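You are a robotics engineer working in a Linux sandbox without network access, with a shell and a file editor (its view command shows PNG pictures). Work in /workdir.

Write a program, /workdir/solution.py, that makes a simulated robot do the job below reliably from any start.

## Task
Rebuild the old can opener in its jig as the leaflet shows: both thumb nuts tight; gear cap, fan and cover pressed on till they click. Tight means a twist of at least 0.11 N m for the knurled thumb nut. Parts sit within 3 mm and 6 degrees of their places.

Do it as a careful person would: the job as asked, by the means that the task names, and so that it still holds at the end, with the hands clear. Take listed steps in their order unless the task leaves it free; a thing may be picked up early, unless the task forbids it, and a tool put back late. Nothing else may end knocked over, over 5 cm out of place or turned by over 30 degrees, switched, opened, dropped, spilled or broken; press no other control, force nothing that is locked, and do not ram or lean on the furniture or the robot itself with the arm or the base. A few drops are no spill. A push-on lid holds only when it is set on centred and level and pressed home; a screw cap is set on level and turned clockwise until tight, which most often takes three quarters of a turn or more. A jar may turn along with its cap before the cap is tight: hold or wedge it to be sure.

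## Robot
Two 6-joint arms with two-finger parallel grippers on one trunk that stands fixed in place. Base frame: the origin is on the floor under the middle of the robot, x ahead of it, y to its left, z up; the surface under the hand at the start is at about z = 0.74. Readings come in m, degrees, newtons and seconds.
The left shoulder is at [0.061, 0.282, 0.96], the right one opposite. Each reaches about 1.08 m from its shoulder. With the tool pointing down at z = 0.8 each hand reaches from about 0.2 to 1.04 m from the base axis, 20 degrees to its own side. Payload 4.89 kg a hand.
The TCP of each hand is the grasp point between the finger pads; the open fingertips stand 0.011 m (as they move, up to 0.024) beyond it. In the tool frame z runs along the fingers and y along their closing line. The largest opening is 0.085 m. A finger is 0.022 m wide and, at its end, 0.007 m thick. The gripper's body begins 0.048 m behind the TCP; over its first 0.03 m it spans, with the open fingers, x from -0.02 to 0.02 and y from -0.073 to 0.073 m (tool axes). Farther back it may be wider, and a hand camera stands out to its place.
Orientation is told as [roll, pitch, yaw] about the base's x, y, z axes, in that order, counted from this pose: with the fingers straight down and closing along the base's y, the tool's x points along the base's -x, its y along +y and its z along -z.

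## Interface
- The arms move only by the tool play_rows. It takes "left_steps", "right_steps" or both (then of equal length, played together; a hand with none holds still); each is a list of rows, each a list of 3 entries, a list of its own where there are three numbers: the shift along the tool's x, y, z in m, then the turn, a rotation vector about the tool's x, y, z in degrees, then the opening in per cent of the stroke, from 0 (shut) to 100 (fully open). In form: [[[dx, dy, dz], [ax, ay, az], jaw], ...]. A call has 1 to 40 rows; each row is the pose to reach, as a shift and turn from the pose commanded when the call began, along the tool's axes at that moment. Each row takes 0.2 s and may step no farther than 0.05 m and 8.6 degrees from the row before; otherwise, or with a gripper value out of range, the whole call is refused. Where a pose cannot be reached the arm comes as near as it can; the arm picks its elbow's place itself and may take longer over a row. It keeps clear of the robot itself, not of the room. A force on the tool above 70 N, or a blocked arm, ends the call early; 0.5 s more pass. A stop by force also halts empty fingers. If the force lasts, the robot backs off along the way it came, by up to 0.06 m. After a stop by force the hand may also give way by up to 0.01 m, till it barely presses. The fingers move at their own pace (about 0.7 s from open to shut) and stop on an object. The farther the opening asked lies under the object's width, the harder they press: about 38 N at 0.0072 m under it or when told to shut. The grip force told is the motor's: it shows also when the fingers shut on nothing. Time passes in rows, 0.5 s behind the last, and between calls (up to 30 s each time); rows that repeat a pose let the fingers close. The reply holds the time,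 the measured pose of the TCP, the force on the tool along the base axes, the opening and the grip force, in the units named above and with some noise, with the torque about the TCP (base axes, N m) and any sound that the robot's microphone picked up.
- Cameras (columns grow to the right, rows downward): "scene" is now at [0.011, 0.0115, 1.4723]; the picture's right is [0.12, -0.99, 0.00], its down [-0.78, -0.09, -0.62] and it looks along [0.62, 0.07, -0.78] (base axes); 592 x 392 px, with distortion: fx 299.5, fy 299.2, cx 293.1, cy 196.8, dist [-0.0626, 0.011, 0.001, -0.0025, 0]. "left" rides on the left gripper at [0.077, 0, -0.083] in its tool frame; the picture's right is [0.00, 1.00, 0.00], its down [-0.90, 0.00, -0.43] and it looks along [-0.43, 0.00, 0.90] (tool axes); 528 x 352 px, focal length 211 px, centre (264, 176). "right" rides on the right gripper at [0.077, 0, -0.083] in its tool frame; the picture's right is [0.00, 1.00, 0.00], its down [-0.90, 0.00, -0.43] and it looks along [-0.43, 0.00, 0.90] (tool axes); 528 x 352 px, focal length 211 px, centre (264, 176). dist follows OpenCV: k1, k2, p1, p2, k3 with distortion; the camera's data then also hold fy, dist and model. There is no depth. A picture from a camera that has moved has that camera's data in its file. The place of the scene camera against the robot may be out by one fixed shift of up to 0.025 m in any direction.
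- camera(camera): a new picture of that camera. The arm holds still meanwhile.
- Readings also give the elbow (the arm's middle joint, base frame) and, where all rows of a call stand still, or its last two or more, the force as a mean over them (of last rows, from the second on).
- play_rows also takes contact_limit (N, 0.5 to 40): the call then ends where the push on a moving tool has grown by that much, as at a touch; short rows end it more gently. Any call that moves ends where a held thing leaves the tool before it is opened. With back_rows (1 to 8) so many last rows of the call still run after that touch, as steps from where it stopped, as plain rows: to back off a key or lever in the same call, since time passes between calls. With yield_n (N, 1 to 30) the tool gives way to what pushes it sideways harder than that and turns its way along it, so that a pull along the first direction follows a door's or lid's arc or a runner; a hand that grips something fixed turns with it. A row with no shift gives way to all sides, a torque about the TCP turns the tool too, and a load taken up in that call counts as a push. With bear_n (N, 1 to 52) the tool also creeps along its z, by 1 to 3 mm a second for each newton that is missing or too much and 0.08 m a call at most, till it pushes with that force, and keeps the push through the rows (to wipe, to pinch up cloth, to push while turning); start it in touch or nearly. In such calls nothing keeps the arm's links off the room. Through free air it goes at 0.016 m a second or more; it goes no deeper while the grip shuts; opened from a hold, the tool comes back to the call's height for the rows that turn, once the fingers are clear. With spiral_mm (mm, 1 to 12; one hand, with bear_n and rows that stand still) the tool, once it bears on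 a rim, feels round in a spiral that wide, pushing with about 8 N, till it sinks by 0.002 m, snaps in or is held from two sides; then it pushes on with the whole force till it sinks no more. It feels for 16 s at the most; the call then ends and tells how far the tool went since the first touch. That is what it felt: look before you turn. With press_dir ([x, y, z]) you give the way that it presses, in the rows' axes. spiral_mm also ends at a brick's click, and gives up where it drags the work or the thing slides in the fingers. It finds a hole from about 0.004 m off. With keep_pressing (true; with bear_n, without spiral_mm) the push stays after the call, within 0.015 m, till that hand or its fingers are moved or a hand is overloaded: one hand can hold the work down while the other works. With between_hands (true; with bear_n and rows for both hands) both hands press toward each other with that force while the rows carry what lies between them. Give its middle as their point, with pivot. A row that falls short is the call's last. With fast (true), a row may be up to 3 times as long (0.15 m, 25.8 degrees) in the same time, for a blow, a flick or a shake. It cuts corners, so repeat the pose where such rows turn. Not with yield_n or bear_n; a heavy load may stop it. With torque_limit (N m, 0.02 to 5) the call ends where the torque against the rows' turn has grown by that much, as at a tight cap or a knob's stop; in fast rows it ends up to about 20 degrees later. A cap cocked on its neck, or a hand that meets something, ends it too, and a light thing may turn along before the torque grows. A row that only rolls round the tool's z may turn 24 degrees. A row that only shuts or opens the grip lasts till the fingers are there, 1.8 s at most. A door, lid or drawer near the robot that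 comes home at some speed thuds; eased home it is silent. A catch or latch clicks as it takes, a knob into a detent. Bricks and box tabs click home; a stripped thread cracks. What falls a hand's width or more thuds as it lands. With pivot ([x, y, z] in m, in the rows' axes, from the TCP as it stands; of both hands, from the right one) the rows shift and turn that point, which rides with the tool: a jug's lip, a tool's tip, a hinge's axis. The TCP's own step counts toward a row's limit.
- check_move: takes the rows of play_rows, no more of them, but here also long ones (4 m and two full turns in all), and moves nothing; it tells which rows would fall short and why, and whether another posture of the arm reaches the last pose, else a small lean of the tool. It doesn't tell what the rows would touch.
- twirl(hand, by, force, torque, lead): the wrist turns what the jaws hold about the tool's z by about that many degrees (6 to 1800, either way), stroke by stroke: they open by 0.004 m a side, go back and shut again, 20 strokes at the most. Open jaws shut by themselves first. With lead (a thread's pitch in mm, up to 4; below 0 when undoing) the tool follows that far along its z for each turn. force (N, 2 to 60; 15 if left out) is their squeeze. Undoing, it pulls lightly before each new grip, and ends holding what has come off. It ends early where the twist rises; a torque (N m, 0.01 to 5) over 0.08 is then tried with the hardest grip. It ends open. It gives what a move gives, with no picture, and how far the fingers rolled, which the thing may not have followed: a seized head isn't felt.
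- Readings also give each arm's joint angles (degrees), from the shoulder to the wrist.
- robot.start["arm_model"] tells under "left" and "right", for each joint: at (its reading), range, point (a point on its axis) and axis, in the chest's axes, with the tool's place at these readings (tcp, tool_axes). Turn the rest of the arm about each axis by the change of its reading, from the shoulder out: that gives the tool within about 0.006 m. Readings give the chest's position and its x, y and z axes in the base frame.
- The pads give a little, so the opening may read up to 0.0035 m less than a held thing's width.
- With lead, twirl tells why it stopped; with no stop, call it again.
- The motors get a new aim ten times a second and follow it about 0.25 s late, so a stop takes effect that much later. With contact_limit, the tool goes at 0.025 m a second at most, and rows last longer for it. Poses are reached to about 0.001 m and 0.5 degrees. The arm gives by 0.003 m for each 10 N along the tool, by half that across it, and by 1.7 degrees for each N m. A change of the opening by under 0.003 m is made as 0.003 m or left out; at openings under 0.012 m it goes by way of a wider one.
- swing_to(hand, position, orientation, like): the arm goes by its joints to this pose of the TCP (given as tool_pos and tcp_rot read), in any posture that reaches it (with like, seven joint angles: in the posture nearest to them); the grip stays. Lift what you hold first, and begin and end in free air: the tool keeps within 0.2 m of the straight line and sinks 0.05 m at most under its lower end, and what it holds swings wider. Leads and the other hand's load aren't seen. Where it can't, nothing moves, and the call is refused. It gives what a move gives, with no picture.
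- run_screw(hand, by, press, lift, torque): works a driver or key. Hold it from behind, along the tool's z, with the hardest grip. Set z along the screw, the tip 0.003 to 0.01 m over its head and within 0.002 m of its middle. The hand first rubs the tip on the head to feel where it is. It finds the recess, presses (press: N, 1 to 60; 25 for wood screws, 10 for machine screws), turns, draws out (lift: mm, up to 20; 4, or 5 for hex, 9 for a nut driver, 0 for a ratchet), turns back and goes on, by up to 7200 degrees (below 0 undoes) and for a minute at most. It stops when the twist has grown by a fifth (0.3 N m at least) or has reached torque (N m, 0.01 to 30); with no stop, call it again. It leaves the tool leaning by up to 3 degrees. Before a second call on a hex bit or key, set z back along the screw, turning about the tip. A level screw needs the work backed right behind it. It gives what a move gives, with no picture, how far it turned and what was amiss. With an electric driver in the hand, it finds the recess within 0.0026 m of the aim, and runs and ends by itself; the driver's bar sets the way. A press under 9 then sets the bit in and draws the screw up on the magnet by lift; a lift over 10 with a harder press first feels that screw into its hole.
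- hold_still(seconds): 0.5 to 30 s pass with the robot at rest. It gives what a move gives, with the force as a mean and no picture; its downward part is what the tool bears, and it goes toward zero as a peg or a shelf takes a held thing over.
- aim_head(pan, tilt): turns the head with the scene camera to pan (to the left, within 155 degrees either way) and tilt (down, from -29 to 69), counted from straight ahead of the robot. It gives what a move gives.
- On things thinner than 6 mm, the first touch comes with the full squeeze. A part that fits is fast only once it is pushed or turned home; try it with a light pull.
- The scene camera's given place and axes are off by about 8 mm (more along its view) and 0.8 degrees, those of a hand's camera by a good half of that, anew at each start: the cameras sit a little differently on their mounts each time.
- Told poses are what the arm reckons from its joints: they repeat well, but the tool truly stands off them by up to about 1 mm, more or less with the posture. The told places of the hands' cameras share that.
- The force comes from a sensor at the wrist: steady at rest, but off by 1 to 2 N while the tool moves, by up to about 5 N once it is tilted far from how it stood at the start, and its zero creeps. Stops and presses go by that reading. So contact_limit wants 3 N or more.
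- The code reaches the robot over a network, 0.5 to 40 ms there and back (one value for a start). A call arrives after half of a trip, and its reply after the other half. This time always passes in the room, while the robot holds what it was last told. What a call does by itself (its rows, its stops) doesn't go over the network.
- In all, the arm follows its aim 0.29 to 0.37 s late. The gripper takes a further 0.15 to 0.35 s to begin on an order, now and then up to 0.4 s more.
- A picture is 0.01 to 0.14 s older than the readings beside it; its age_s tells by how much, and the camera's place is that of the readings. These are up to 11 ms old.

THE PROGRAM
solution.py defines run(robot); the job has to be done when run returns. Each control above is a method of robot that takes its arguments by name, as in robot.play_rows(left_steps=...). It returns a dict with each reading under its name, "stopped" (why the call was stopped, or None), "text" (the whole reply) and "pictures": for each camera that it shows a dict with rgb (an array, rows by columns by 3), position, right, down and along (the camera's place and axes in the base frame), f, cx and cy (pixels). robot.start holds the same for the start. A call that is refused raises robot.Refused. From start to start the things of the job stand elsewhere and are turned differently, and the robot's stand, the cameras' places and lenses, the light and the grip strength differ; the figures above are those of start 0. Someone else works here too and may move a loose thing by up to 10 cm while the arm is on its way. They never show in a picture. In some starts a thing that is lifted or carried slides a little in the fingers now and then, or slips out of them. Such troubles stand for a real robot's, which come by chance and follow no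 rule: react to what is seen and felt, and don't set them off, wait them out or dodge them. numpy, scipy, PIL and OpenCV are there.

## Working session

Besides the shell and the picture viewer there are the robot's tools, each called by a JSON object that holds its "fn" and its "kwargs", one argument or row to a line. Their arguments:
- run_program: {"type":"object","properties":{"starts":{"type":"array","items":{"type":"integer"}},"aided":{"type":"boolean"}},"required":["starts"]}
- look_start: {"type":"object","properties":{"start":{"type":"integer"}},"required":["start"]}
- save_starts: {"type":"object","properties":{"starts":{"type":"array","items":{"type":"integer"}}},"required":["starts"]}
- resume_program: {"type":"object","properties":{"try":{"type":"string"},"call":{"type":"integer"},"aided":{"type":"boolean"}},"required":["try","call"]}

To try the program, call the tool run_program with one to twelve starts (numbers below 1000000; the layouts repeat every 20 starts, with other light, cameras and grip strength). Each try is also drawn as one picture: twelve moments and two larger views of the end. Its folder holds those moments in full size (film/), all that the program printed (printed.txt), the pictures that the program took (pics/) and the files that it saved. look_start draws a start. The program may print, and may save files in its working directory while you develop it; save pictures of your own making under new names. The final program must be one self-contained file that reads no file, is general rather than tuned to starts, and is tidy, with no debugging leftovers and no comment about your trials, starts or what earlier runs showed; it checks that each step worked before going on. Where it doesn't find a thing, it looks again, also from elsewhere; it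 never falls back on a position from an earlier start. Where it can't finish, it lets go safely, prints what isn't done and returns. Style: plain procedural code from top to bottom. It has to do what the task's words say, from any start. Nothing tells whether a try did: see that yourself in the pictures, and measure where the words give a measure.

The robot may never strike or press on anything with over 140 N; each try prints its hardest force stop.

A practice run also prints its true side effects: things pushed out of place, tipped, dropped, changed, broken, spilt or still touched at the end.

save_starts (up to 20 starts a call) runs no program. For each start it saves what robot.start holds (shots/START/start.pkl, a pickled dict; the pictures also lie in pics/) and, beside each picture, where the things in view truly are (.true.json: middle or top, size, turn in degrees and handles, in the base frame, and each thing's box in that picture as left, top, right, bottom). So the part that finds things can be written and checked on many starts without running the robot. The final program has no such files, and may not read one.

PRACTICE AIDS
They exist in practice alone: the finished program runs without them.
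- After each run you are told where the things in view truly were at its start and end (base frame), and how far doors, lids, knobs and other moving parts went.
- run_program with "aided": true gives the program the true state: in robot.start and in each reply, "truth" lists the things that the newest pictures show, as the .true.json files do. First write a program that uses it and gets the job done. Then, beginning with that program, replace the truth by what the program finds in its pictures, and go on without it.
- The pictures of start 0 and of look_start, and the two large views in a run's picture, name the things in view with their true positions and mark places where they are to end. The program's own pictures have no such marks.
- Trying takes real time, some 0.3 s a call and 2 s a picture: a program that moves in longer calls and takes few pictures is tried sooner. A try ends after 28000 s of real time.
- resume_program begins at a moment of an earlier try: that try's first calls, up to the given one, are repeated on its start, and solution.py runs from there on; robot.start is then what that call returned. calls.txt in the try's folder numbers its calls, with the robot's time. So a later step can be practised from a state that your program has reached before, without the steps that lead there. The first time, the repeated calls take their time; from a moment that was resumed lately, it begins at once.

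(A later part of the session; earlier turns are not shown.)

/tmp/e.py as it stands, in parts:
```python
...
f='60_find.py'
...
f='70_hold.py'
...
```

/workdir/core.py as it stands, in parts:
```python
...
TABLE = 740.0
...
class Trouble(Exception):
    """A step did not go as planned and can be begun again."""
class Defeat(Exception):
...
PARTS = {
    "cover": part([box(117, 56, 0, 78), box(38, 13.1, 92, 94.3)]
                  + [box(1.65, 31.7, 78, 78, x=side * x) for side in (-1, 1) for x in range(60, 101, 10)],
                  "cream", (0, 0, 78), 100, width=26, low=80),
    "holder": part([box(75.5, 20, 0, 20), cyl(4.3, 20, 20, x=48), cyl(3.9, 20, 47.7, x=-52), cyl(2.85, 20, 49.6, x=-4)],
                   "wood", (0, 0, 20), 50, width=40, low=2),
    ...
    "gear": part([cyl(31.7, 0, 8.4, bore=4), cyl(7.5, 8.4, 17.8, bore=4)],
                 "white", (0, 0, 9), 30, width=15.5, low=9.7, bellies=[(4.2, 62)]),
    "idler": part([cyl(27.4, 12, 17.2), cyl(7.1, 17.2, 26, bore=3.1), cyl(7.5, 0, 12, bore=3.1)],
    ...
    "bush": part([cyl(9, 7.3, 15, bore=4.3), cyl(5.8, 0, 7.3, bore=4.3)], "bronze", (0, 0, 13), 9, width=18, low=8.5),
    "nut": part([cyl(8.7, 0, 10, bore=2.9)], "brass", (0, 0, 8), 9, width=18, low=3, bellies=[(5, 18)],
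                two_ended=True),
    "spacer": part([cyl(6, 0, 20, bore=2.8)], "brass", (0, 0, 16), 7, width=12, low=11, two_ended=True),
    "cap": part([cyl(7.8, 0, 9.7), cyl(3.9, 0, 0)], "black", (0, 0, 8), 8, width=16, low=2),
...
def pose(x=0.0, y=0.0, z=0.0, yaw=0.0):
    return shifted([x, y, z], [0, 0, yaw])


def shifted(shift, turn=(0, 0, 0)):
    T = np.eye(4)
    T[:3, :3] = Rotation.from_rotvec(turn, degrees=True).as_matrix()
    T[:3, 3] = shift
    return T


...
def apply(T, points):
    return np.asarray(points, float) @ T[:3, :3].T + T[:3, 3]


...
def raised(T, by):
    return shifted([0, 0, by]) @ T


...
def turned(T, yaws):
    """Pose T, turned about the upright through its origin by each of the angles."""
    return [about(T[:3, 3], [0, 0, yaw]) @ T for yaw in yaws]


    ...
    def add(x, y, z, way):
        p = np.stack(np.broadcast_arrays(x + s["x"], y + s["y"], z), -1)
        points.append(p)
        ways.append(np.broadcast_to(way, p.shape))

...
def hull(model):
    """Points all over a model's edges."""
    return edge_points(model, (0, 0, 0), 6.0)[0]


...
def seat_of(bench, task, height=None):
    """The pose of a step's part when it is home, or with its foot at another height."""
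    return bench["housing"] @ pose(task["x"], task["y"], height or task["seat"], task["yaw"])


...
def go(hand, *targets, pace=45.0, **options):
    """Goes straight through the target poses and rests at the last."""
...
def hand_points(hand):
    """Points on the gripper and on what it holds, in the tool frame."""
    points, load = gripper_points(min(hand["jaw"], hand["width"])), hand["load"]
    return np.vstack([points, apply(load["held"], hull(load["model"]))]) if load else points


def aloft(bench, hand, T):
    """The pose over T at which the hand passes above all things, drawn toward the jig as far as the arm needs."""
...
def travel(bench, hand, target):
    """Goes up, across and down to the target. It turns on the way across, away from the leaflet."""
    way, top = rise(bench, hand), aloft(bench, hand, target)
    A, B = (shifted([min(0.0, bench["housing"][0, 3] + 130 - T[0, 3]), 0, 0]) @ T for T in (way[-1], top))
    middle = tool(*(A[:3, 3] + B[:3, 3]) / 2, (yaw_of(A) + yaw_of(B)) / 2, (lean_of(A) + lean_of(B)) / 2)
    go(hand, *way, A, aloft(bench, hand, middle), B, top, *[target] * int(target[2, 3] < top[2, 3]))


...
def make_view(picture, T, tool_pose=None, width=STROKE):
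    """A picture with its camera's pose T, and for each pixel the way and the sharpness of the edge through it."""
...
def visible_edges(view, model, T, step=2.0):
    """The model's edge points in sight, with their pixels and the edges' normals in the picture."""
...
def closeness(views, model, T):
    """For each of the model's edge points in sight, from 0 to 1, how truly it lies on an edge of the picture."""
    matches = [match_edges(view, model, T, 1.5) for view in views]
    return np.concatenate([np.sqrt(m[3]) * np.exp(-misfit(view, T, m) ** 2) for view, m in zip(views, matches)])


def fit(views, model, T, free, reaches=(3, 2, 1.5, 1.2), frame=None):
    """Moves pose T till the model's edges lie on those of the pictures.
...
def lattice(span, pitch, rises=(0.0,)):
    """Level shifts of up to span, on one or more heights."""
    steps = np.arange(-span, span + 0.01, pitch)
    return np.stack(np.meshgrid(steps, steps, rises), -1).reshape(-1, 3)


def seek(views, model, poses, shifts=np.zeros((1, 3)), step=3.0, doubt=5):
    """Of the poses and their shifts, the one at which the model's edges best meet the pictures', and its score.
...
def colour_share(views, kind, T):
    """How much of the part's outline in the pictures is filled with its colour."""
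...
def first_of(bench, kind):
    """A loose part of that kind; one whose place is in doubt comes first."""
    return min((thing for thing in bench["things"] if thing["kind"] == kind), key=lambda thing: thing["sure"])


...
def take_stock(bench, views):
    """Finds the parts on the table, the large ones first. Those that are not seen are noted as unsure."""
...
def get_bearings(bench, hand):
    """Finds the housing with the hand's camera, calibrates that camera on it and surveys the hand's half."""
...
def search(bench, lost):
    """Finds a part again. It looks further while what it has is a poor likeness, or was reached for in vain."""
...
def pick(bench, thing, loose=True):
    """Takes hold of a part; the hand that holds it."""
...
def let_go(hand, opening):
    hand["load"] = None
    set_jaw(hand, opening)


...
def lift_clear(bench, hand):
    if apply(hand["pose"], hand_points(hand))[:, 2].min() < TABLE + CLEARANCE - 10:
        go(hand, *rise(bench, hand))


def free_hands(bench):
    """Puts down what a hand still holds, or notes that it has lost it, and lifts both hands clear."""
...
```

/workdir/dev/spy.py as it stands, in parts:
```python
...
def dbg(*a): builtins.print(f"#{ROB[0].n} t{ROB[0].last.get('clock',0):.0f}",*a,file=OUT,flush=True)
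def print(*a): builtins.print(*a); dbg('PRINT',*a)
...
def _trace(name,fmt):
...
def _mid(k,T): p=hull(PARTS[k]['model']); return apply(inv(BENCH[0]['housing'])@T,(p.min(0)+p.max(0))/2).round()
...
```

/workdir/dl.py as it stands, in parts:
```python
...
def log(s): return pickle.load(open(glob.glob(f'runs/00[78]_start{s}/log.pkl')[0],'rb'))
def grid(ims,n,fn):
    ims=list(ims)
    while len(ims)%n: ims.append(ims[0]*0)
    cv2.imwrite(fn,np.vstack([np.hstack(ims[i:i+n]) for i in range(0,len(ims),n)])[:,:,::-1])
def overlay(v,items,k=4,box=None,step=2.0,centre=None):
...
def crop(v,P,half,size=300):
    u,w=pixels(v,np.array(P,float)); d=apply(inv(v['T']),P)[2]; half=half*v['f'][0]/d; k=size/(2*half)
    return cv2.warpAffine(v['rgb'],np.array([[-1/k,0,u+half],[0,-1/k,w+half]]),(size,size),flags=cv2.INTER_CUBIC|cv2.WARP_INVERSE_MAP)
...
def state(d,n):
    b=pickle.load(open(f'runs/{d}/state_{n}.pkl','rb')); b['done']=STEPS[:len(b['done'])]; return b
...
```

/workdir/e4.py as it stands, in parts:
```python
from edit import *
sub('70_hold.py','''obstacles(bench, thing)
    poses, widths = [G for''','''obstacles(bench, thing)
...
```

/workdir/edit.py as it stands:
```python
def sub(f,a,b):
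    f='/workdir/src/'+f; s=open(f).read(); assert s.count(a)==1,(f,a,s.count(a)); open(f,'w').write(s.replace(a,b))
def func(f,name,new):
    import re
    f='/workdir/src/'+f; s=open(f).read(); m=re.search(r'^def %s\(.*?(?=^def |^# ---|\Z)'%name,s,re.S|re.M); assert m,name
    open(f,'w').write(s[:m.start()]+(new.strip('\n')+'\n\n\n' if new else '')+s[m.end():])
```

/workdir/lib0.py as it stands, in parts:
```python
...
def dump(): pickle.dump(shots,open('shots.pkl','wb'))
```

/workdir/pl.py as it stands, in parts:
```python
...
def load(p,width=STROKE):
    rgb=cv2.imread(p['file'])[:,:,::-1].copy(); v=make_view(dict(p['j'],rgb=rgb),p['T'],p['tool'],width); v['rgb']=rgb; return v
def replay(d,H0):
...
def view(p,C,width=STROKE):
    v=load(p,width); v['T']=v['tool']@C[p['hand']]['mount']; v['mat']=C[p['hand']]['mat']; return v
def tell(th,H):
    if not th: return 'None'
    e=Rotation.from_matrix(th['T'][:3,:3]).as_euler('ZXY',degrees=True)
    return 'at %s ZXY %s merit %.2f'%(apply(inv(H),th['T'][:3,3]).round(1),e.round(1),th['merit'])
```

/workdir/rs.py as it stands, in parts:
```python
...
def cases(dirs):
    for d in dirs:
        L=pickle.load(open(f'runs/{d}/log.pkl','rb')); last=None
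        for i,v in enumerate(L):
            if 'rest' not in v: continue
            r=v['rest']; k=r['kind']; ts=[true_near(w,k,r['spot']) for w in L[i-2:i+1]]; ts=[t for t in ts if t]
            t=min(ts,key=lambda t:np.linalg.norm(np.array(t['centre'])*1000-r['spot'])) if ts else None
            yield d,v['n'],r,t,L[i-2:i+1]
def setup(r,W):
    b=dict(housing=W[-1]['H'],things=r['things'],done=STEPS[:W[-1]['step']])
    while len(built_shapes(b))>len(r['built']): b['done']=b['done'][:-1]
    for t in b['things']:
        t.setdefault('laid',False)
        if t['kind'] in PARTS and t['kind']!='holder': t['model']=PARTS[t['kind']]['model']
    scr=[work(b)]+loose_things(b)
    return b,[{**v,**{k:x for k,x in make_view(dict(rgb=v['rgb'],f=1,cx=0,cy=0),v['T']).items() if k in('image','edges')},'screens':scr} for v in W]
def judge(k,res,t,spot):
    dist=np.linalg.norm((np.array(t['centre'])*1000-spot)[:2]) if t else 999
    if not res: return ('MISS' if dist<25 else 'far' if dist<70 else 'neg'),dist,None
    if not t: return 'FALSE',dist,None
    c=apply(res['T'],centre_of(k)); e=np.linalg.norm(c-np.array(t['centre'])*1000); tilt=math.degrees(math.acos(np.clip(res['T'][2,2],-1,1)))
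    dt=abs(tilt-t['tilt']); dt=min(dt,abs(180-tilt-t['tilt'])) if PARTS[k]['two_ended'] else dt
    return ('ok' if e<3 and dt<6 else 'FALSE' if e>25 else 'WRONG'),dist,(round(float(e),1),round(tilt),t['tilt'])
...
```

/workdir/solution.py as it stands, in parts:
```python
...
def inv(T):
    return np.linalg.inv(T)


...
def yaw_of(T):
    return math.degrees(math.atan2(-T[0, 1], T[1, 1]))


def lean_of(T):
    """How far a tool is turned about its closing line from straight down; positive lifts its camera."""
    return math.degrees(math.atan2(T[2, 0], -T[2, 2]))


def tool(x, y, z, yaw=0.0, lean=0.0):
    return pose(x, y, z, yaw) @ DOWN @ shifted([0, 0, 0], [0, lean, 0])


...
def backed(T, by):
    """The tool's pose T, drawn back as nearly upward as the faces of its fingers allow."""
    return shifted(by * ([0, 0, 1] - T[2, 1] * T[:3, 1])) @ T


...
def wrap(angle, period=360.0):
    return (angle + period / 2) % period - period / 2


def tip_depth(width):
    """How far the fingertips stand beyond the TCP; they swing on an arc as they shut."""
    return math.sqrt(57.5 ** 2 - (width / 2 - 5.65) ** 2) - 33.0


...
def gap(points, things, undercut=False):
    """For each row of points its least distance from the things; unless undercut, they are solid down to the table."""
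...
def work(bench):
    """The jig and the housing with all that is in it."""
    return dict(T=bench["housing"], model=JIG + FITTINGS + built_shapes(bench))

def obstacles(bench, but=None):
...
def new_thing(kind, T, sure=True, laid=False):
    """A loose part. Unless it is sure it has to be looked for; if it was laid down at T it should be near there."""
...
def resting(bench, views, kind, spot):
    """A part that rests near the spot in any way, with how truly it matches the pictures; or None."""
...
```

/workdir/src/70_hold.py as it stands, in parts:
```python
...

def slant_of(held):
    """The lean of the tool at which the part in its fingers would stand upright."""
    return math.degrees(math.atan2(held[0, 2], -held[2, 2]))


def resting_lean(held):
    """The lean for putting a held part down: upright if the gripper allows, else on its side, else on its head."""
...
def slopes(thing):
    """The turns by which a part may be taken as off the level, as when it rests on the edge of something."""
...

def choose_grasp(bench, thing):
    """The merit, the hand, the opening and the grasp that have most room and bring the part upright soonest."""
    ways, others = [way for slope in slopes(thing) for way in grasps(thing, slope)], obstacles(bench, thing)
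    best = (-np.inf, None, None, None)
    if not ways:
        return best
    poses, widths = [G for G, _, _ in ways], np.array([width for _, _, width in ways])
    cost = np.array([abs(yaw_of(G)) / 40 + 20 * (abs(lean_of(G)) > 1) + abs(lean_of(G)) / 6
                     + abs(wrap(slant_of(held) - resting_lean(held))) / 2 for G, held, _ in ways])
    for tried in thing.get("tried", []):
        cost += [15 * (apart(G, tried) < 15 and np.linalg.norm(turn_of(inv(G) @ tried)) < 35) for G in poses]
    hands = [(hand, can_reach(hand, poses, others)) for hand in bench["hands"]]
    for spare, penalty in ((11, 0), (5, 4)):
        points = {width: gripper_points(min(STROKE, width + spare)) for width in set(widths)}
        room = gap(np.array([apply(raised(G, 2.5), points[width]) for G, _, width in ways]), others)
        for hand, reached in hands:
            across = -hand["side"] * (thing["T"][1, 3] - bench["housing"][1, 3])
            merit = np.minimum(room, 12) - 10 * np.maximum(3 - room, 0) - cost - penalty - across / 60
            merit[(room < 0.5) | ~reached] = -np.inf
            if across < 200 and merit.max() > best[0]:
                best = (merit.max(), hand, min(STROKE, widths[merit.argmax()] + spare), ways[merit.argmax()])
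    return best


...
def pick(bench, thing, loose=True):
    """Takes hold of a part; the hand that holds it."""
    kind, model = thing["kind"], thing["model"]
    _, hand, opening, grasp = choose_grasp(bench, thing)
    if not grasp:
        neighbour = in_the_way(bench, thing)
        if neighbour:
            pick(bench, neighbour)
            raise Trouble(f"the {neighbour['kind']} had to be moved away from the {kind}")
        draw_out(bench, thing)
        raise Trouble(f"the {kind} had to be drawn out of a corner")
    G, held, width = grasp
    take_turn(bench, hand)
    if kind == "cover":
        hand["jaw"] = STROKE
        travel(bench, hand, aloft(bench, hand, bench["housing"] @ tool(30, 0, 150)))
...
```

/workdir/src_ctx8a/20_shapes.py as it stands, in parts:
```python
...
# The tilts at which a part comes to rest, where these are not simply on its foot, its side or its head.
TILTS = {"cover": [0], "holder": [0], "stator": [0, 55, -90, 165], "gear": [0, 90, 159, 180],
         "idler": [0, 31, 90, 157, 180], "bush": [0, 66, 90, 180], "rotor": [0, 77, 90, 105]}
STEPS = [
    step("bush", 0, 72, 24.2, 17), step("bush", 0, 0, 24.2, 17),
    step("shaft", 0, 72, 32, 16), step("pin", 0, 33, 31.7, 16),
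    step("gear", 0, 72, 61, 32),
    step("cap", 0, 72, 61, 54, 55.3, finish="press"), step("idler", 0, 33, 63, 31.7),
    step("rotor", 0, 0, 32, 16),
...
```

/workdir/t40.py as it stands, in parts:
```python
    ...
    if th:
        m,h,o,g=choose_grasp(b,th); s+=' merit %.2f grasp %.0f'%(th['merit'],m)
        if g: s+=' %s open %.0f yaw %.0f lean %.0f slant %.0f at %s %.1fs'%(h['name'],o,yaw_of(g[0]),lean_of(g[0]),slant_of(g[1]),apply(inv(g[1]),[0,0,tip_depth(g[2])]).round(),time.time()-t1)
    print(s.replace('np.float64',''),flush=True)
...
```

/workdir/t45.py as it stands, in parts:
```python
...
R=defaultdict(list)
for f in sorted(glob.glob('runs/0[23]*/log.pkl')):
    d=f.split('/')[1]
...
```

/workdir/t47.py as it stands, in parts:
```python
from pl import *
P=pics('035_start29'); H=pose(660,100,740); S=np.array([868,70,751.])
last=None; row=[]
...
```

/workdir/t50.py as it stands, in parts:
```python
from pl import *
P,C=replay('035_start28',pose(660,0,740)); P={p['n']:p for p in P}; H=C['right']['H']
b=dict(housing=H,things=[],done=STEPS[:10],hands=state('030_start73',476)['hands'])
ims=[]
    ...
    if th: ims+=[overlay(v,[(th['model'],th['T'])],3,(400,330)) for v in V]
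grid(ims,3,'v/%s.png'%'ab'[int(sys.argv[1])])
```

View /workdir/v/b.png

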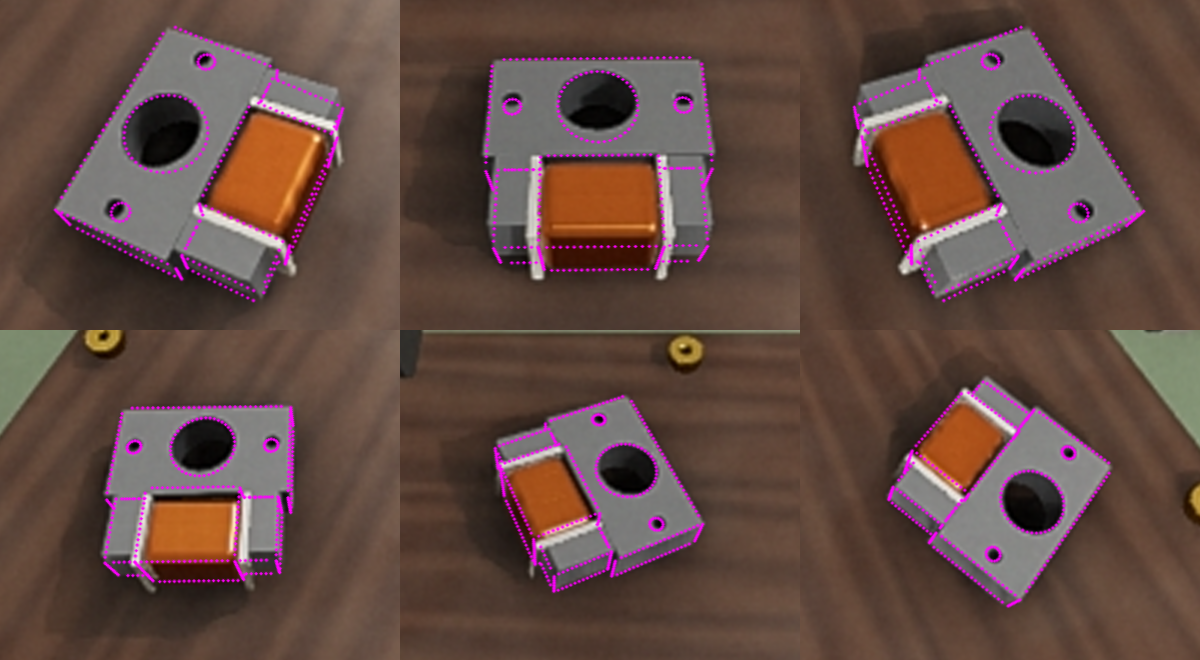

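```bash
cd /workdir && cat > t51.py <<'EOF'
from pl import *
P,C=replay('035_start28',pose(660,0,740)); P={p['n']:p for p in P}; H=C['right']['H']
ims=[]; m=PARTS['stator']['model']
for ns,s,yaw in [((457,459,461),(-228,-202),180),((797,799,801),(-201,-199),116),((852,854,856),(-202,-123),0),((296,298,301),(-148,-520),98.6)]:
    V=[view(P[n],C) for n in ns]
    c=apply(H@pose(*s,0,yaw),[15,0,15]); ims+=[crop(v,c,58,400) for v in V]
    for flip,tilt in((0,0),(0,-7),(1,0),(1,-8),(1,-15)):
        T=H@pose(*s,0,yaw)@shifted([0,0,0],[0,tilt,0])@(shifted([0,0,20],[180,0,0]) if flip else np.eye(4)); T=raised(T,TABLE-apply(T,hull(m))[:,2].min())
        T=seek(V,m,turned(T,(-2,0,2)),lattice(5,1,(-3,0,3)))[0]; T=fit(V,m,T,(3,3,3,5,5,3),frame=shifted(apply(T,[15,0,10])))
        cl=closeness(V,m,T); print(ns[0],flip,tilt,Rotation.from_matrix(T[:3,:3]).as_euler('ZXY',degrees=True).round(1),'low %.1f'%(apply(T,hull(m))[:,2].min()-TABLE),'sum %.0f mean %.2f seek %.2f'%((cl-.3).sum(),cl.mean(),seek(V,m,[T],step=2.)[1]))
grid(ims[:9],3,'v/a.png')
EOF
python3 t51.py
```

```text
457 0 0 [-179.8   -0.8   -7.4] low 0.8 sum 343 mean 0.59 seek 0.72
457 0 -7 [180.   -0.4 -11.1] low 0.5 sum 430 mean 0.67 seek 0.74
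457 1 0 [   0.3   -0.2 -171.4] low -0.1 sum 385 mean 0.65 seek 0.77
457 1 -8 [   0.     0.  -167.3] low 0.0 sum 497 mean 0.75 seek 0.77
457 1 -15 [   0.   -0. -167.] low -0.2 sum 497 mean 0.75 seek 0.77
797 0 0 [116.1  -1.2  -7.4] low -0.3 sum 447 mean 0.67 seek 0.75
797 0 -7 [116.5  -0.7 -12.3] low -0.9 sum 529 mean 0.75 seek 0.75
797 1 0 [ -63.5    0.9 -167.7] low -1.0 sum 544 mean 0.79 seek 0.76
797 1 -8 [ -63.5    0.9 -167.5] low -1.1 sum 546 mean 0.79 seek 0.76
797 1 -15 [ -63.5    0.9 -167.4] low -1.0 sum 550 mean 0.79 seek 0.76
852 0 0 [ 0.7  0.2 -0.1] low -0.3 sum 448 mean 0.76 seek 0.84
852 0 -7 [ 0.7  0.2 -0.2] low -0.4 sum 448 mean 0.76 seek 0.84
852 1 0 [-179.2    0.1 -177.6] low -8.9 sum 363 mean 0.70 seek 0.78
852 1 -8 [-179.5   -0.4 -171.7] low -6.0 sum 256 mean 0.60 seek 0.76
852 1 -15 [-179.6   -0.4 -171.2] low -5.7 sum 255 mean 0.60 seek 0.76
296 0 0 [98.5 -1.5 -6.3] low -0.6 sum 390 mean 0.67 seek 0.79
296 0 -7 [ 98.5  -0.1 -12.8] low -0.5 sum 518 mean 0.78 seek 0.76
296 1 0 [ -81.5    0.3 -167.6] low -0.7 sum 532 mean 0.82 seek 0.77
296 1 -8 [ -81.5    0.4 -167.5] low -0.7 sum 530 mean 0.82 seek 0.77
296 1 -15 [ -81.5    0.3 -167.5] low -0.7 sum 532 mean 0.82 seek 0.77
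```

View /workdir/v/a.png

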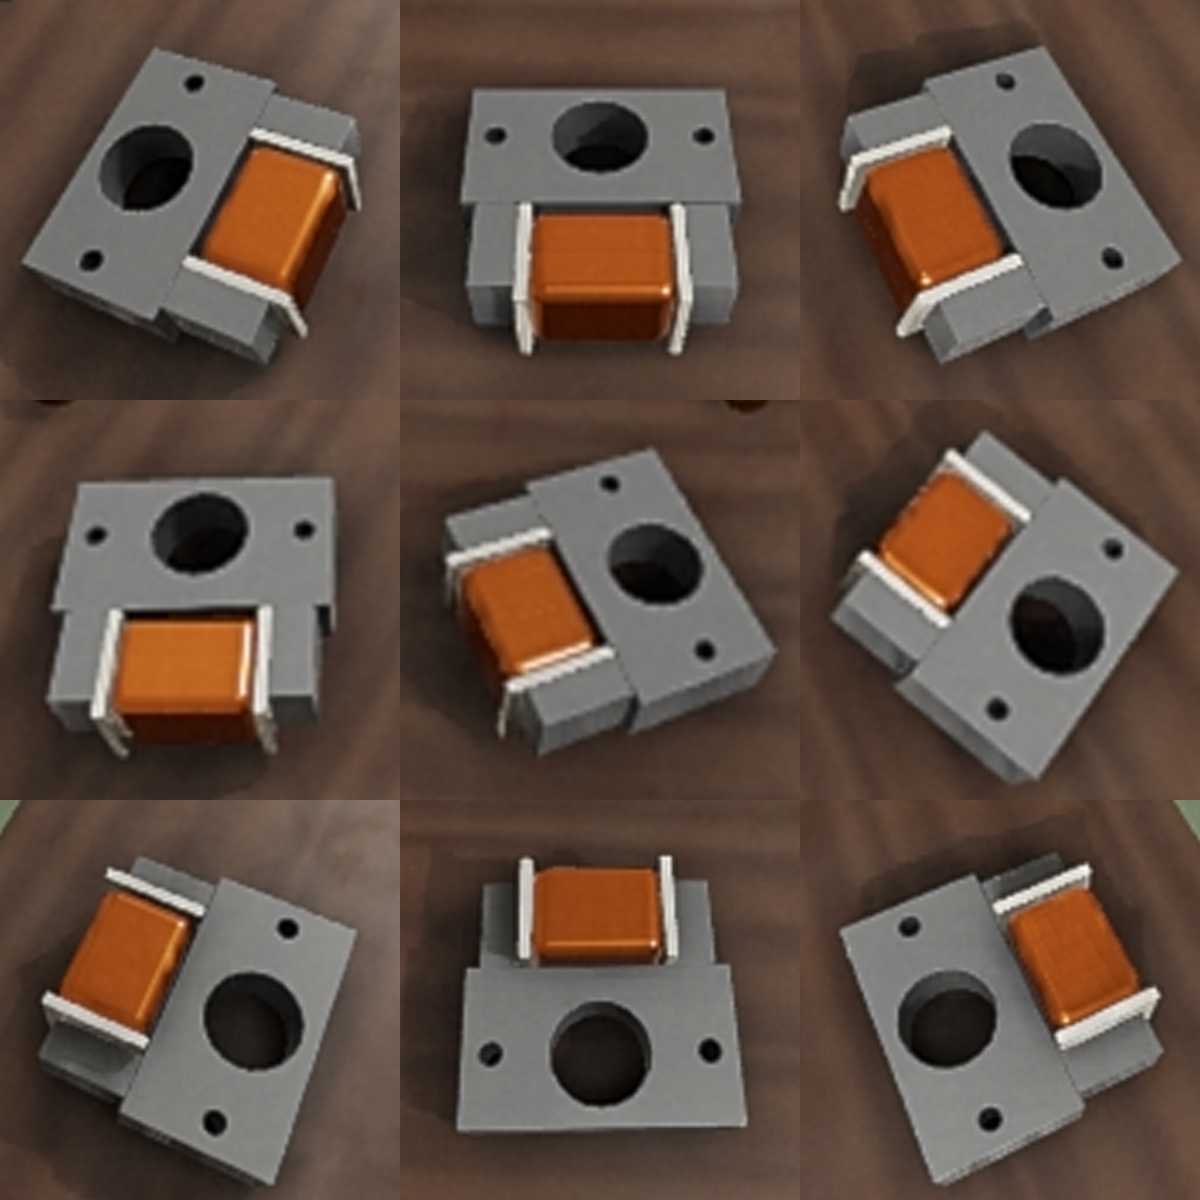

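```bash
cd /workdir && cp solution.py final_035.py && cat > e5.py <<'EOF'
from edit import *
sub('20_shapes.py','"stator": [0, 55, -90, 165]','"stator": [0, 90, -90, -167]')
func('70_hold.py','slant_of','''
def slant_of(held):
    """The lean of the tool at which the part in its fingers would stand upright; 0 if it is held by its ends."""
    return math.degrees(math.atan2(held[0, 2], -held[2, 2])) * (abs(held[1, 2]) < 0.9)
''')
func('70_hold.py','grasps','''
def grasps(thing, slope, cramped=False):
    """The ways to take a part, each as the tool's pose, the part's pose in the tool's frame and the width gripped.

    Where room is cramped, a fallen part is also taken with the edges of the pads, and a round one by its ends.
    """
    spec, T = PARTS[thing["kind"]], inv(slope) @ thing["T"]
    upright, free = T[2, 2] > 0.99, spec["round"] and abs(T[2, 2]) > 0.99
    poses = turned(T, range(0, 360, 10) if free else (0, 180) if upright and thing["kind"] != "stator" else (0,))
    floor = apply(thing["T"], hull(spec["model"]))[:, 2].min()
    holds = [(spec["low"], spec["width"], 0)] if upright else [(*belly, 0) for belly in spec["bellies"]]
    tall = hull(spec["model"])[:, 2].max()
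    if cramped and spec["round"] and abs(T[2, 2]) < 0.2 and tall < 60:
        holds.append((tall / 2, tall, 90))
    ways = []
    for (height, width, across), aside in itertools.product(holds, (0, -8, 8) if cramped and not upright else (0,)):
        tip = tip_depth(width)
        fingers = [(x, side * (width / 2 + y), tip - z) for x in (-11, 0, 11) for side in (-1, 1) for y in (2, 7)
                   for z in (0, 6, 12, 20, 30)]
        for P, back in itertools.product(poses, [0] if free else [0, 180]):
            yaw = wrap(yaw_of(P) + across + back)
            for lean in (0, -12, 12, -24, 24) if upright else (-35, -20, 0, 20, 40, 55):
                if upright:
                    tips = apply(P, [spec["aside"], 0, height + 11 * abs(math.sin(math.radians(lean)))])
                    G = slope @ tool(*tips, yaw, lean) @ shifted([0, 0, -tip])
                else:
                    shift = [aside or 6 * free * np.sign(lean), 0, 4 - tip]
                    G = slope @ tool(*apply(P, [0, 0, height]), yaw, lean) @ shifted(shift)
                G = backed(G, max(0.0, floor - 0.5 - apply(G, fingers)[:, 2].min()))
                clear = upright or gap(apply(G, fingers), [thing], undercut=True) > 0.3
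                if clear and abs(yaw) < 170 and -36 < lean_of(G) < 56:
                    ways.append((G, inv(G) @ slope @ P, width))
    return ways
''')
sub('70_hold.py','def choose_grasp(bench, thing):','def choose_grasp(bench, thing, cramped=False):')
sub('70_hold.py','''    ways, others = [way for slope in slopes(thing) for way in grasps(thing, slope)], obstacles(bench, thing)
    best = (-np.inf, None, None, None)
''','''    ways = [way for slope in slopes(thing) for way in grasps(thing, slope, cramped)]
    others, best = obstacles(bench, thing), (-np.inf, None, None, None)
''')
sub('70_hold.py','''+ abs(wrap(slant_of(held) - resting_lean(held))) / 2 for G''','''+ abs(wrap(slant_of(held) - resting_lean(held))) / 2 + 45 * abs(held[1, 2]) for G''')
sub('70_hold.py','''    _, hand, opening, grasp = choose_grasp(bench, thing)
    if not grasp:
''','''    _, hand, opening, grasp = choose_grasp(bench, thing)
    if not grasp:
        _, hand, opening, grasp = choose_grasp(bench, thing, cramped=True)
    if not grasp:
''')
EOF
python3 e5.py && python3 mk.py && cat > t52.py <<'EOF'
from pl import *
P,C=replay('035_start29',pose(660,100,740)); P={p['n']:p for p in P}; H=C['right']['H']
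hands=state('030_start73',476)['hands']
b=dict(housing=H,things=[new_thing('weight',pose(810,131,740,169))],done=STEPS[:8],hands=hands)
ims=[]; ns=sorted(P)
for n,s in [(214,(106,-50,16)),(253,(207,-30,13)),(260,(207,-30,13)),(301,(207,-30,13)),(221,(45,-10,16)),(316,(10,-55,16)),(329,(-3,-82,16))][int(sys.argv[1])::2]:
    i=ns.index(n); V=[dict(view(P[k],C),screens=[work(b)]+b['things']) for k in ns[i:i+3]]; t0=time.time(); th=resting(b,V,'spacer',apply(H,s)); print(n,tell(th,H),'%.0fs'%(time.time()-t0),flush=True)
    if th:
        ims+=[overlay(v,[(th['model'],th['T'])],6,(300,250)) for v in V]
        for cr in(False,True):
            t0=time.time(); m,h,o,g=choose_grasp(b,th,cr); print('   grasp %.0f'%m,g and '%s open %.0f yaw %.0f lean %.0f slant %.0f at %s'%(h['name'],o,yaw_of(g[0]),lean_of(g[0]),slant_of(g[1]),apply(inv(g[1]),[0,0,tip_depth(g[2])]).round()),'%.1fs'%(time.time()-t0))
if ims: grid(ims,3,'v/%s.png'%'ab'[int(sys.argv[1])])
EOF
python3 -c "
from pl import *
replay('035_start29',pose(660,100,740))"; (python3 t52.py 1 > o1 2>&1 &); python3 t52.py 0; sleep 3; cat o1;  (python3 t50.py 1 > o1 2>&1 &); python3 t50.py 0; sleep 3; cat o1
```

```text
right [659.38 100.25 740.  ] 0.21855172386342542
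left [659.86  99.59 740.  ] 0.20293581480934797
214 None 1s
260 at [216.6 -30.4  14.2] ZXY [175.7   0.  116.2] merit 1.32 3s
   grasp -inf None 0.0s
   grasp -42 left open 23 yaw -4 lean -0 slant 116 at [ 0.  0. 24.] 0.0s
221 None 6s
329 at [-18.4 -70.8  31.2] ZXY [-1.5  0.  90. ] merit 1.29 3s
   grasp -63 right open 17 yaw -2 lean 0 slant -90 at [ 4. -0. 15.] 0.0s
   grasp -40 right open 31 yaw 88 lean 0 slant -0 at [ 4.  8. 10.] 0.1s
253 at [216.7 -31.1  13.8] ZXY [172.7   0.  114.5] merit 1.30 3s
   grasp -inf None 0.0s
   grasp -53 left open 23 yaw -7 lean -0 slant 115 at [ 0. -0. 24.] 0.0s
301 at [216.9 -31.   13.9] ZXY [173.5   0.  115.2] merit 1.31 2s
   grasp -inf None 0.0s
   grasp -52 left open 23 yaw -7 lean 0 slant 115 at [ 0.  0. 24.] 0.0s
316 at [-14.7 -70.   28.3] ZXY [-0.7  0.  90. ] merit 1.22 6s
   grasp -inf None 0.0s
   grasp -45 right open 31 yaw 89 lean -0 slant -0 at [ 4.  8. 10.] 0.1s
(296, 298, 301) at [-148.3 -520.4   23.9] ZXY [ -81.4    0.  -167. ] merit 1.58 4s
(457, 459, 461) at [-226.7 -201.7   23.9] ZXY [   0.    0. -167.] merit 1.52 3s
(852, 854, 856) at [-202.3 -122.6    0. ] ZXY [0.7 0.  0. ] merit 1.60 3s
(363, 365, 368) at [-226.3 -199.2   23.9] ZXY [  -0.4    0.  -167. ] merit 1.51 3s
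(797, 799, 801) at [-200.5 -201.2   23.9] ZXY [ -63.3    0.  -167. ] merit 1.54 6s
```

```bash
cd /workdir && cat > t53.py <<'EOF'
from rs import *
import pl
from collections import defaultdict
D=[f.split('/')[1] for f in sorted(glob.glob('runs/0[23]*/log.pkl')) if 26<=int(f.split('/')[1][:3])<=32]
R=defaultdict(list)
def tint(views,kind,T):
    out=[]
    for view in views:
        uv=visible_edges(view,PARTS[kind]['model'],T)[1]; inside=np.zeros(view['image'].shape[:2],np.uint8)
        if len(uv)>2: cv2.fillConvexPoly(inside,cv2.convexHull(np.rint(uv).astype(np.int32)),1)
        if inside.any():
            r,g,b=np.log((view['image'][inside>0]+8)/(view['mat']+8)).T; out.append(np.percentile(b-g,25))
    return np.mean(out)
seen=set()
for d in D[int(sys.argv[1])::2]:
  try:
    for d,n,r,t,W in cases([d]):
        res=r['result']
        if not res: continue
        k=r['kind']; j=judge(k,res,t,r['spot'])[0]; key=(d,k,j,tuple((res['T'][:2,3]/15).round()))
        if key in seen: continue
        seen.add(key); b,V=setup(r,W)
        R[k].append((j,colour_share(V,k,res['T']),res.get('merit',0),tint(V,k,res['T'])))
  except KeyError as e: print(d,'skip',e)
if sys.argv[1]=='0':
    P,C=pl.replay('035_start29',None); P={p['n']:p for p in P}; H=C['right']['H']; ns=sorted(P)
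    b=dict(housing=H,things=[],done=STEPS[:8])
    for n,s in [(260,(207,-30,13)),(316,(10,-55,16)),(329,(-3,-82,16))]:
        i=ns.index(n); V=[dict(pl.view(P[k],C),screens=[work(b)]) for k in ns[i:i+3]]; th=resting(b,V,'spacer',apply(H,s)); R['spacer'].append(('ok' if n==260 else 'FALSE',colour_share(V,'spacer',th['T']),th['merit'],tint(V,'spacer',th['T'])))
pickle.dump(dict(R),open('R%s.pkl'%sys.argv[1],'wb'))
EOF
(python3 t53.py 1 > o1 2>&1 &); python3 t53.py 0; sleep 10; cat o1; python3 - <<'EOF'
import pickle
from collections import defaultdict
R=defaultdict(list)
for i in '01':
    for k,v in pickle.load(open(f'/workdir/R{i}.pkl','rb')).items(): R[k]+=v
for k,v in R.items():
    print(k,'TRUE',' '.join('%.2f'%x[1] for x in sorted(v,key=lambda x:x[1]) if x[0]!='FALSE'),'| FALSE',' '.join('%.2f/m%.2f'%x[1:3] for x in v if x[0]=='FALSE'))
    if k in('spacer','nut','bush'): print('   tint',' '.join('%.2f'%x[3] for x in sorted(v,key=lambda x:x[3]) if x[0]!='FALSE'),'| FALSE',' '.join('%.2f'%x[3] for x in v if x[0]=='FALSE'))
EOF
```

```text
rotor TRUE 0.22 0.25 0.38 0.43 0.46 0.58 0.59 0.60 | FALSE 
gear TRUE 0.34 0.39 0.44 0.56 0.64 0.68 0.71 0.73 0.73 0.78 0.79 0.80 0.81 0.83 | FALSE 0.22/m1.26 0.22/m1.36 0.16/m1.10
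fan TRUE 0.55 0.82 | FALSE 
switch TRUE 0.38 0.40 0.43 0.65 0.67 0.69 | FALSE 
weight TRUE 0.36 0.48 0.55 0.65 0.68 0.69 0.69 0.70 0.73 0.74 0.77 0.78 0.82 0.83 0.83 | FALSE 
stator TRUE 0.07 0.07 0.09 0.09 | FALSE 
bridge TRUE 0.42 0.47 0.54 0.55 0.57 0.62 0.65 | FALSE 0.24/m0.00 0.23/m0.00 0.23/m0.00
nut TRUE 0.39 0.40 0.40 0.43 0.43 0.48 0.50 0.53 0.58 0.60 | FALSE 0.22/m0.00 0.23/m0.00 0.18/m0.00
   tint -0.74 -0.74 -0.73 -0.73 -0.72 -0.72 -0.72 -0.72 -0.67 -0.66 | FALSE -0.08 -0.09 -0.05
bush TRUE 0.29 0.31 0.32 0.33 0.54 0.58 0.59 0.60 0.64 0.67 0.69 | FALSE 
   tint -0.51 -0.51 -0.50 -0.45 -0.45 -0.45 -0.45 -0.43 -0.42 -0.41 -0.33 | FALSE 
spacer TRUE 0.32 0.40 0.52 0.53 0.62 | FALSE 0.24/m1.22 0.23/m1.29
   tint -0.71 -0.63 -0.62 -0.61 -0.58 | FALSE -0.10 -0.10
shaft TRUE 0.20 0.22 0.23 0.36 0.44 0.58 0.59 0.61 | FALSE 0.28/m0.00 0.74/m0.00
cover TRUE 0.38 0.40 0.41 0.50 0.56 | FALSE 
idler TRUE 0.73 0.77 0.79 0.79 0.80 0.80 0.81 | FALSE 
pin TRUE 0.12 | FALSE 
cap TRUE 0.43 0.47 0.49 | FALSE 
```

```bash
cd /workdir && cat > t54.py <<'EOF'
from dl import *
from collections import defaultdict
R=defaultdict(list)
D=[f.split('/')[1] for f in sorted(glob.glob('runs/0[23]*/log.pkl')) if int(f.split('/')[1][:3]) in(24,25,29,31,33,34)]
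for d in D[int(sys.argv[1])::2]:
    L=pickle.load(open(f'runs/{d}/log.pkl','rb'))
    for i,v in enumerate(L):
        if v['tag']!='is_home' or i+1<len(L) and L[i+1]['step']!=v['step']+1 or v['step']>=18: continue
        task=STEPS[v['step']]; b=dict(housing=(L[i+1] if i+1<len(L) else v)['H'],done=STEPS[:v['step']]); k=task['kind']
        w={**v,**{k:x for k,x in make_view(dict(rgb=v['rgb'],f=1,cx=0,cy=0),v['T']).items() if k in('image','edges')},'screens':[work(b)]}
        T,sc=seek([w],PARTS[k]['model'],[seat_of(b,task)],lattice(3,.5),2.); R[k].append(colour_share([w],k,T))
for k,v in R.items(): print(k,len(v),np.sort(v)[:4].round(2),round(np.median(v),2))
EOF
(python3 t54.py 1 > o1 2>&1 &); python3 t54.py 0 > o2; sleep 6; paste o1 o2
```

```text
bush 24 [0.6  0.61 0.62 0.62] 0.69	bush 23 [0.54 0.59 0.59 0.6 ] 0.69
shaft 12 [0.   0.27 0.3  0.31] 0.33	shaft 12 [0.2  0.24 0.27 0.27] 0.32
pin 13 [0.06 0.07 0.07 0.07] 0.11	pin 12 [0.06 0.1  0.1  0.13] 0.14
gear 13 [0.29 0.4  0.61 0.72] 0.81	gear 12 [0.45 0.46 0.57 0.64] 0.72
cap 9 [0.02 0.56 0.57 0.58] 0.58	cap 12 [0.56 0.61 0.63 0.64] 0.65
idler 9 [0.   0.71 0.72 0.78] 0.79	idler 12 [0.62 0.75 0.76 0.77] 0.79
rotor 9 [0.21 0.23 0.46 0.47] 0.54	rotor 12 [0.26 0.37 0.55 0.55] 0.58
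spacer 18 [0.42 0.45 0.46 0.47] 0.53	spacer 24 [0.41 0.43 0.44 0.46] 0.51
stator 9 [0.06 0.06 0.07 0.07] 0.07	stator 12 [0.06 0.06 0.07 0.07] 0.07
bridge 9 [0.3  0.37 0.46 0.55] 0.58	bridge 12 [0.26 0.36 0.38 0.43] 0.51
nut 18 [0.46 0.46 0.48 0.48] 0.53	nut 24 [0.41 0.43 0.44 0.44] 0.48
fan 9 [0.55 0.56 0.56 0.58] 0.6	fan 12 [0.5  0.54 0.55 0.56] 0.58
switch 9 [0.27 0.29 0.29 0.29] 0.33	switch 12 [0.27 0.28 0.29 0.3 ] 0.33
weight 9 [0.56 0.66 0.66 0.68] 0.69	weight 12 [0.31 0.35 0.45 0.47] 0.55
cover 9 [0.38 0.53 0.56 0.63] 0.65	cover 12 [0.28 0.44 0.48 0.51] 0.59
```

```bash
cd /workdir && cat > e6.py <<'EOF'
from edit import *
sub('20_shapes.py','low=9.7, bellies=[(4.2, 62)]),','low=9.7, bellies=[(4.2, 62)], share=0.24),')
sub('20_shapes.py','''bellies=[(5, 18)],
                two_ended=True),''','''bellies=[(5, 18)],
                share=0.27, two_ended=True),''')
sub('20_shapes.py','7, width=12, low=11, two_ended=True)','7, width=12, low=11, share=0.27, two_ended=True)')
EOF
python3 e6.py; cat > dev/toss.py <<'EOF'
import random
START=int(os.getcwd().split('start')[-1]); RNG=random.Random(START); FILTER=[None]; LEAN=[None]
_trace('draw_out',lambda r,b,t:f"{t['kind']} to {_mid(t['kind'],t['T'])}")
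_grasps=grasps
def grasps(thing,slope,cramped=False):
    if not FILTER[0]: return _grasps(thing,slope,cramped)
    return [w for w in _grasps(thing,slope,True) if FILTER[0](*w)]
_rl=resting_lean
def resting_lean(held): return LEAN[0] if LEAN[0] and sys._getframe(1).f_code.co_name=='put_down' else _rl(held)
def _pick(bench,kind,f):
    thing=first_of(bench,kind)
    if not thing['sure'] and not search(bench,thing): raise Trouble('not found')
    FILTER[0]=f
    try: return pick(bench,thing)
    finally: FILTER[0]=None
def topple(bench,kind,f):
    _pick(bench,kind,f); LEAN[0]=55.0
    try: free_hands(bench)
    finally: LEAN[0]=None
def toss(bench,kind,x,y,yaw,lean,h):
    hand=_pick(bench,kind,None); T=bench['housing']@tool(x,y if x>0 else y*hand['side'],0,yaw,lean); T=raised(T,TABLE+h-apply(T,hand_points(hand))[:,2].min())
    if x>0: T=shifted([bench['housing'][0,3]+x-(T@hand['load']['held'])[0,3],0,0])@T
    travel(bench,hand,aloft(bench,hand,T)); go(hand,T,pace=6,contact_limit=5); load=hand['load']; let_go(hand,load['width']+14)
    bench['things'].append(dict(new_thing(kind,hand['pose']@load['held'],False),fallen=hand['pose'][:3,3])); lift_clear(bench,hand)
def recover(bench,kind):
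    for _ in range(6):
        try:
            free_hands(bench); thing=first_of(bench,kind)
            if not thing['sure'] and not search(bench,thing): break
            if thing['T'][2,2]>0.9999 and choose_grasp(bench,thing)[3]: thing.pop('fallen',0); return dbg('RECOVERED',kind)
            pick(bench,thing)
        except Trouble as e: print(e)
    dbg('GAVE UP',kind); free_hands(bench); first_of(bench,kind)['sure']=True
_likely=likely_spots
def likely_spots(bench,lost):
    for k,s in zip(range(7),_likely(bench,lost)): yield s
def _at(G,held,w): return apply(inv(held),[0,0,tip_depth(w)])
PLAN={120:[('stator','flip'),('spacer','ends'),('nut','ends'),('bush','edge'),('spacer','leaf'),('cap','leaf')],
      121:[('stator','flip'),('cap','ends'),('spacer','edge'),('nut','edge'),('nut','leaf'),('bush','leaf')],
      122:[('spacer','leaf'),('nut','leaf'),('bush','leaf'),('cap','leaf'),('spacer','leaf'),('switch','leaf'),('stator','flip')],
      123:[('stator','drop'),('switch','drop'),('stator','drop'),('weight','drop'),('stator','drop'),('switch','drop'),('fan','leaf')]}
def rebuild(bench):
    for hand in bench["hands"]: get_bearings(bench, hand)
    take_stock(bench, [view for hand in bench["hands"] for view in hand["first_views"]])
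    for kind,mode in PLAN[START]:
        if ROB[0].last.get('clock',0)>800: break
        dbg('=== test',kind,mode)
        try:
            if mode=='leaf': toss(bench,kind,RNG.uniform(205,218),RNG.uniform(-120,0),0,-35,RNG.uniform(22,35))
            elif mode=='drop': toss(bench,kind,-260,RNG.uniform(0,200),0,RNG.choice([-35,40,55]),RNG.uniform(70,120))
            else:
                topple(bench,kind,lambda G,h,w:lean_of(G)<-20)
                if mode=='flip': topple(bench,kind,lambda G,h,w:lean_of(G)<-30 and slant_of(h)<-100 and abs(apply(h,[0,0,10])[0])<3)
                if mode=='ends': _pick(bench,kind,lambda G,h,w:abs(h[1,2])>0.9 and abs(h[0,3])>5)
                if mode=='edge': _pick(bench,kind,lambda G,h,w:abs(h[1,2])<0.9 and abs(apply(h,[0,0,PARTS[kind]['bellies'][0][0]])[0])>6.5)
        except Trouble as e: dbg('SETUP',e)
        recover(bench,kind)
EOF
python3 mk.py dev/spy.py dev/toss.py && python3 -c "import ast;ast.parse(open('/workdir/solution.py').read())"; awk 'length>120{print FILENAME": "FNR}' core.py
```

```text
core.py: 1126
```

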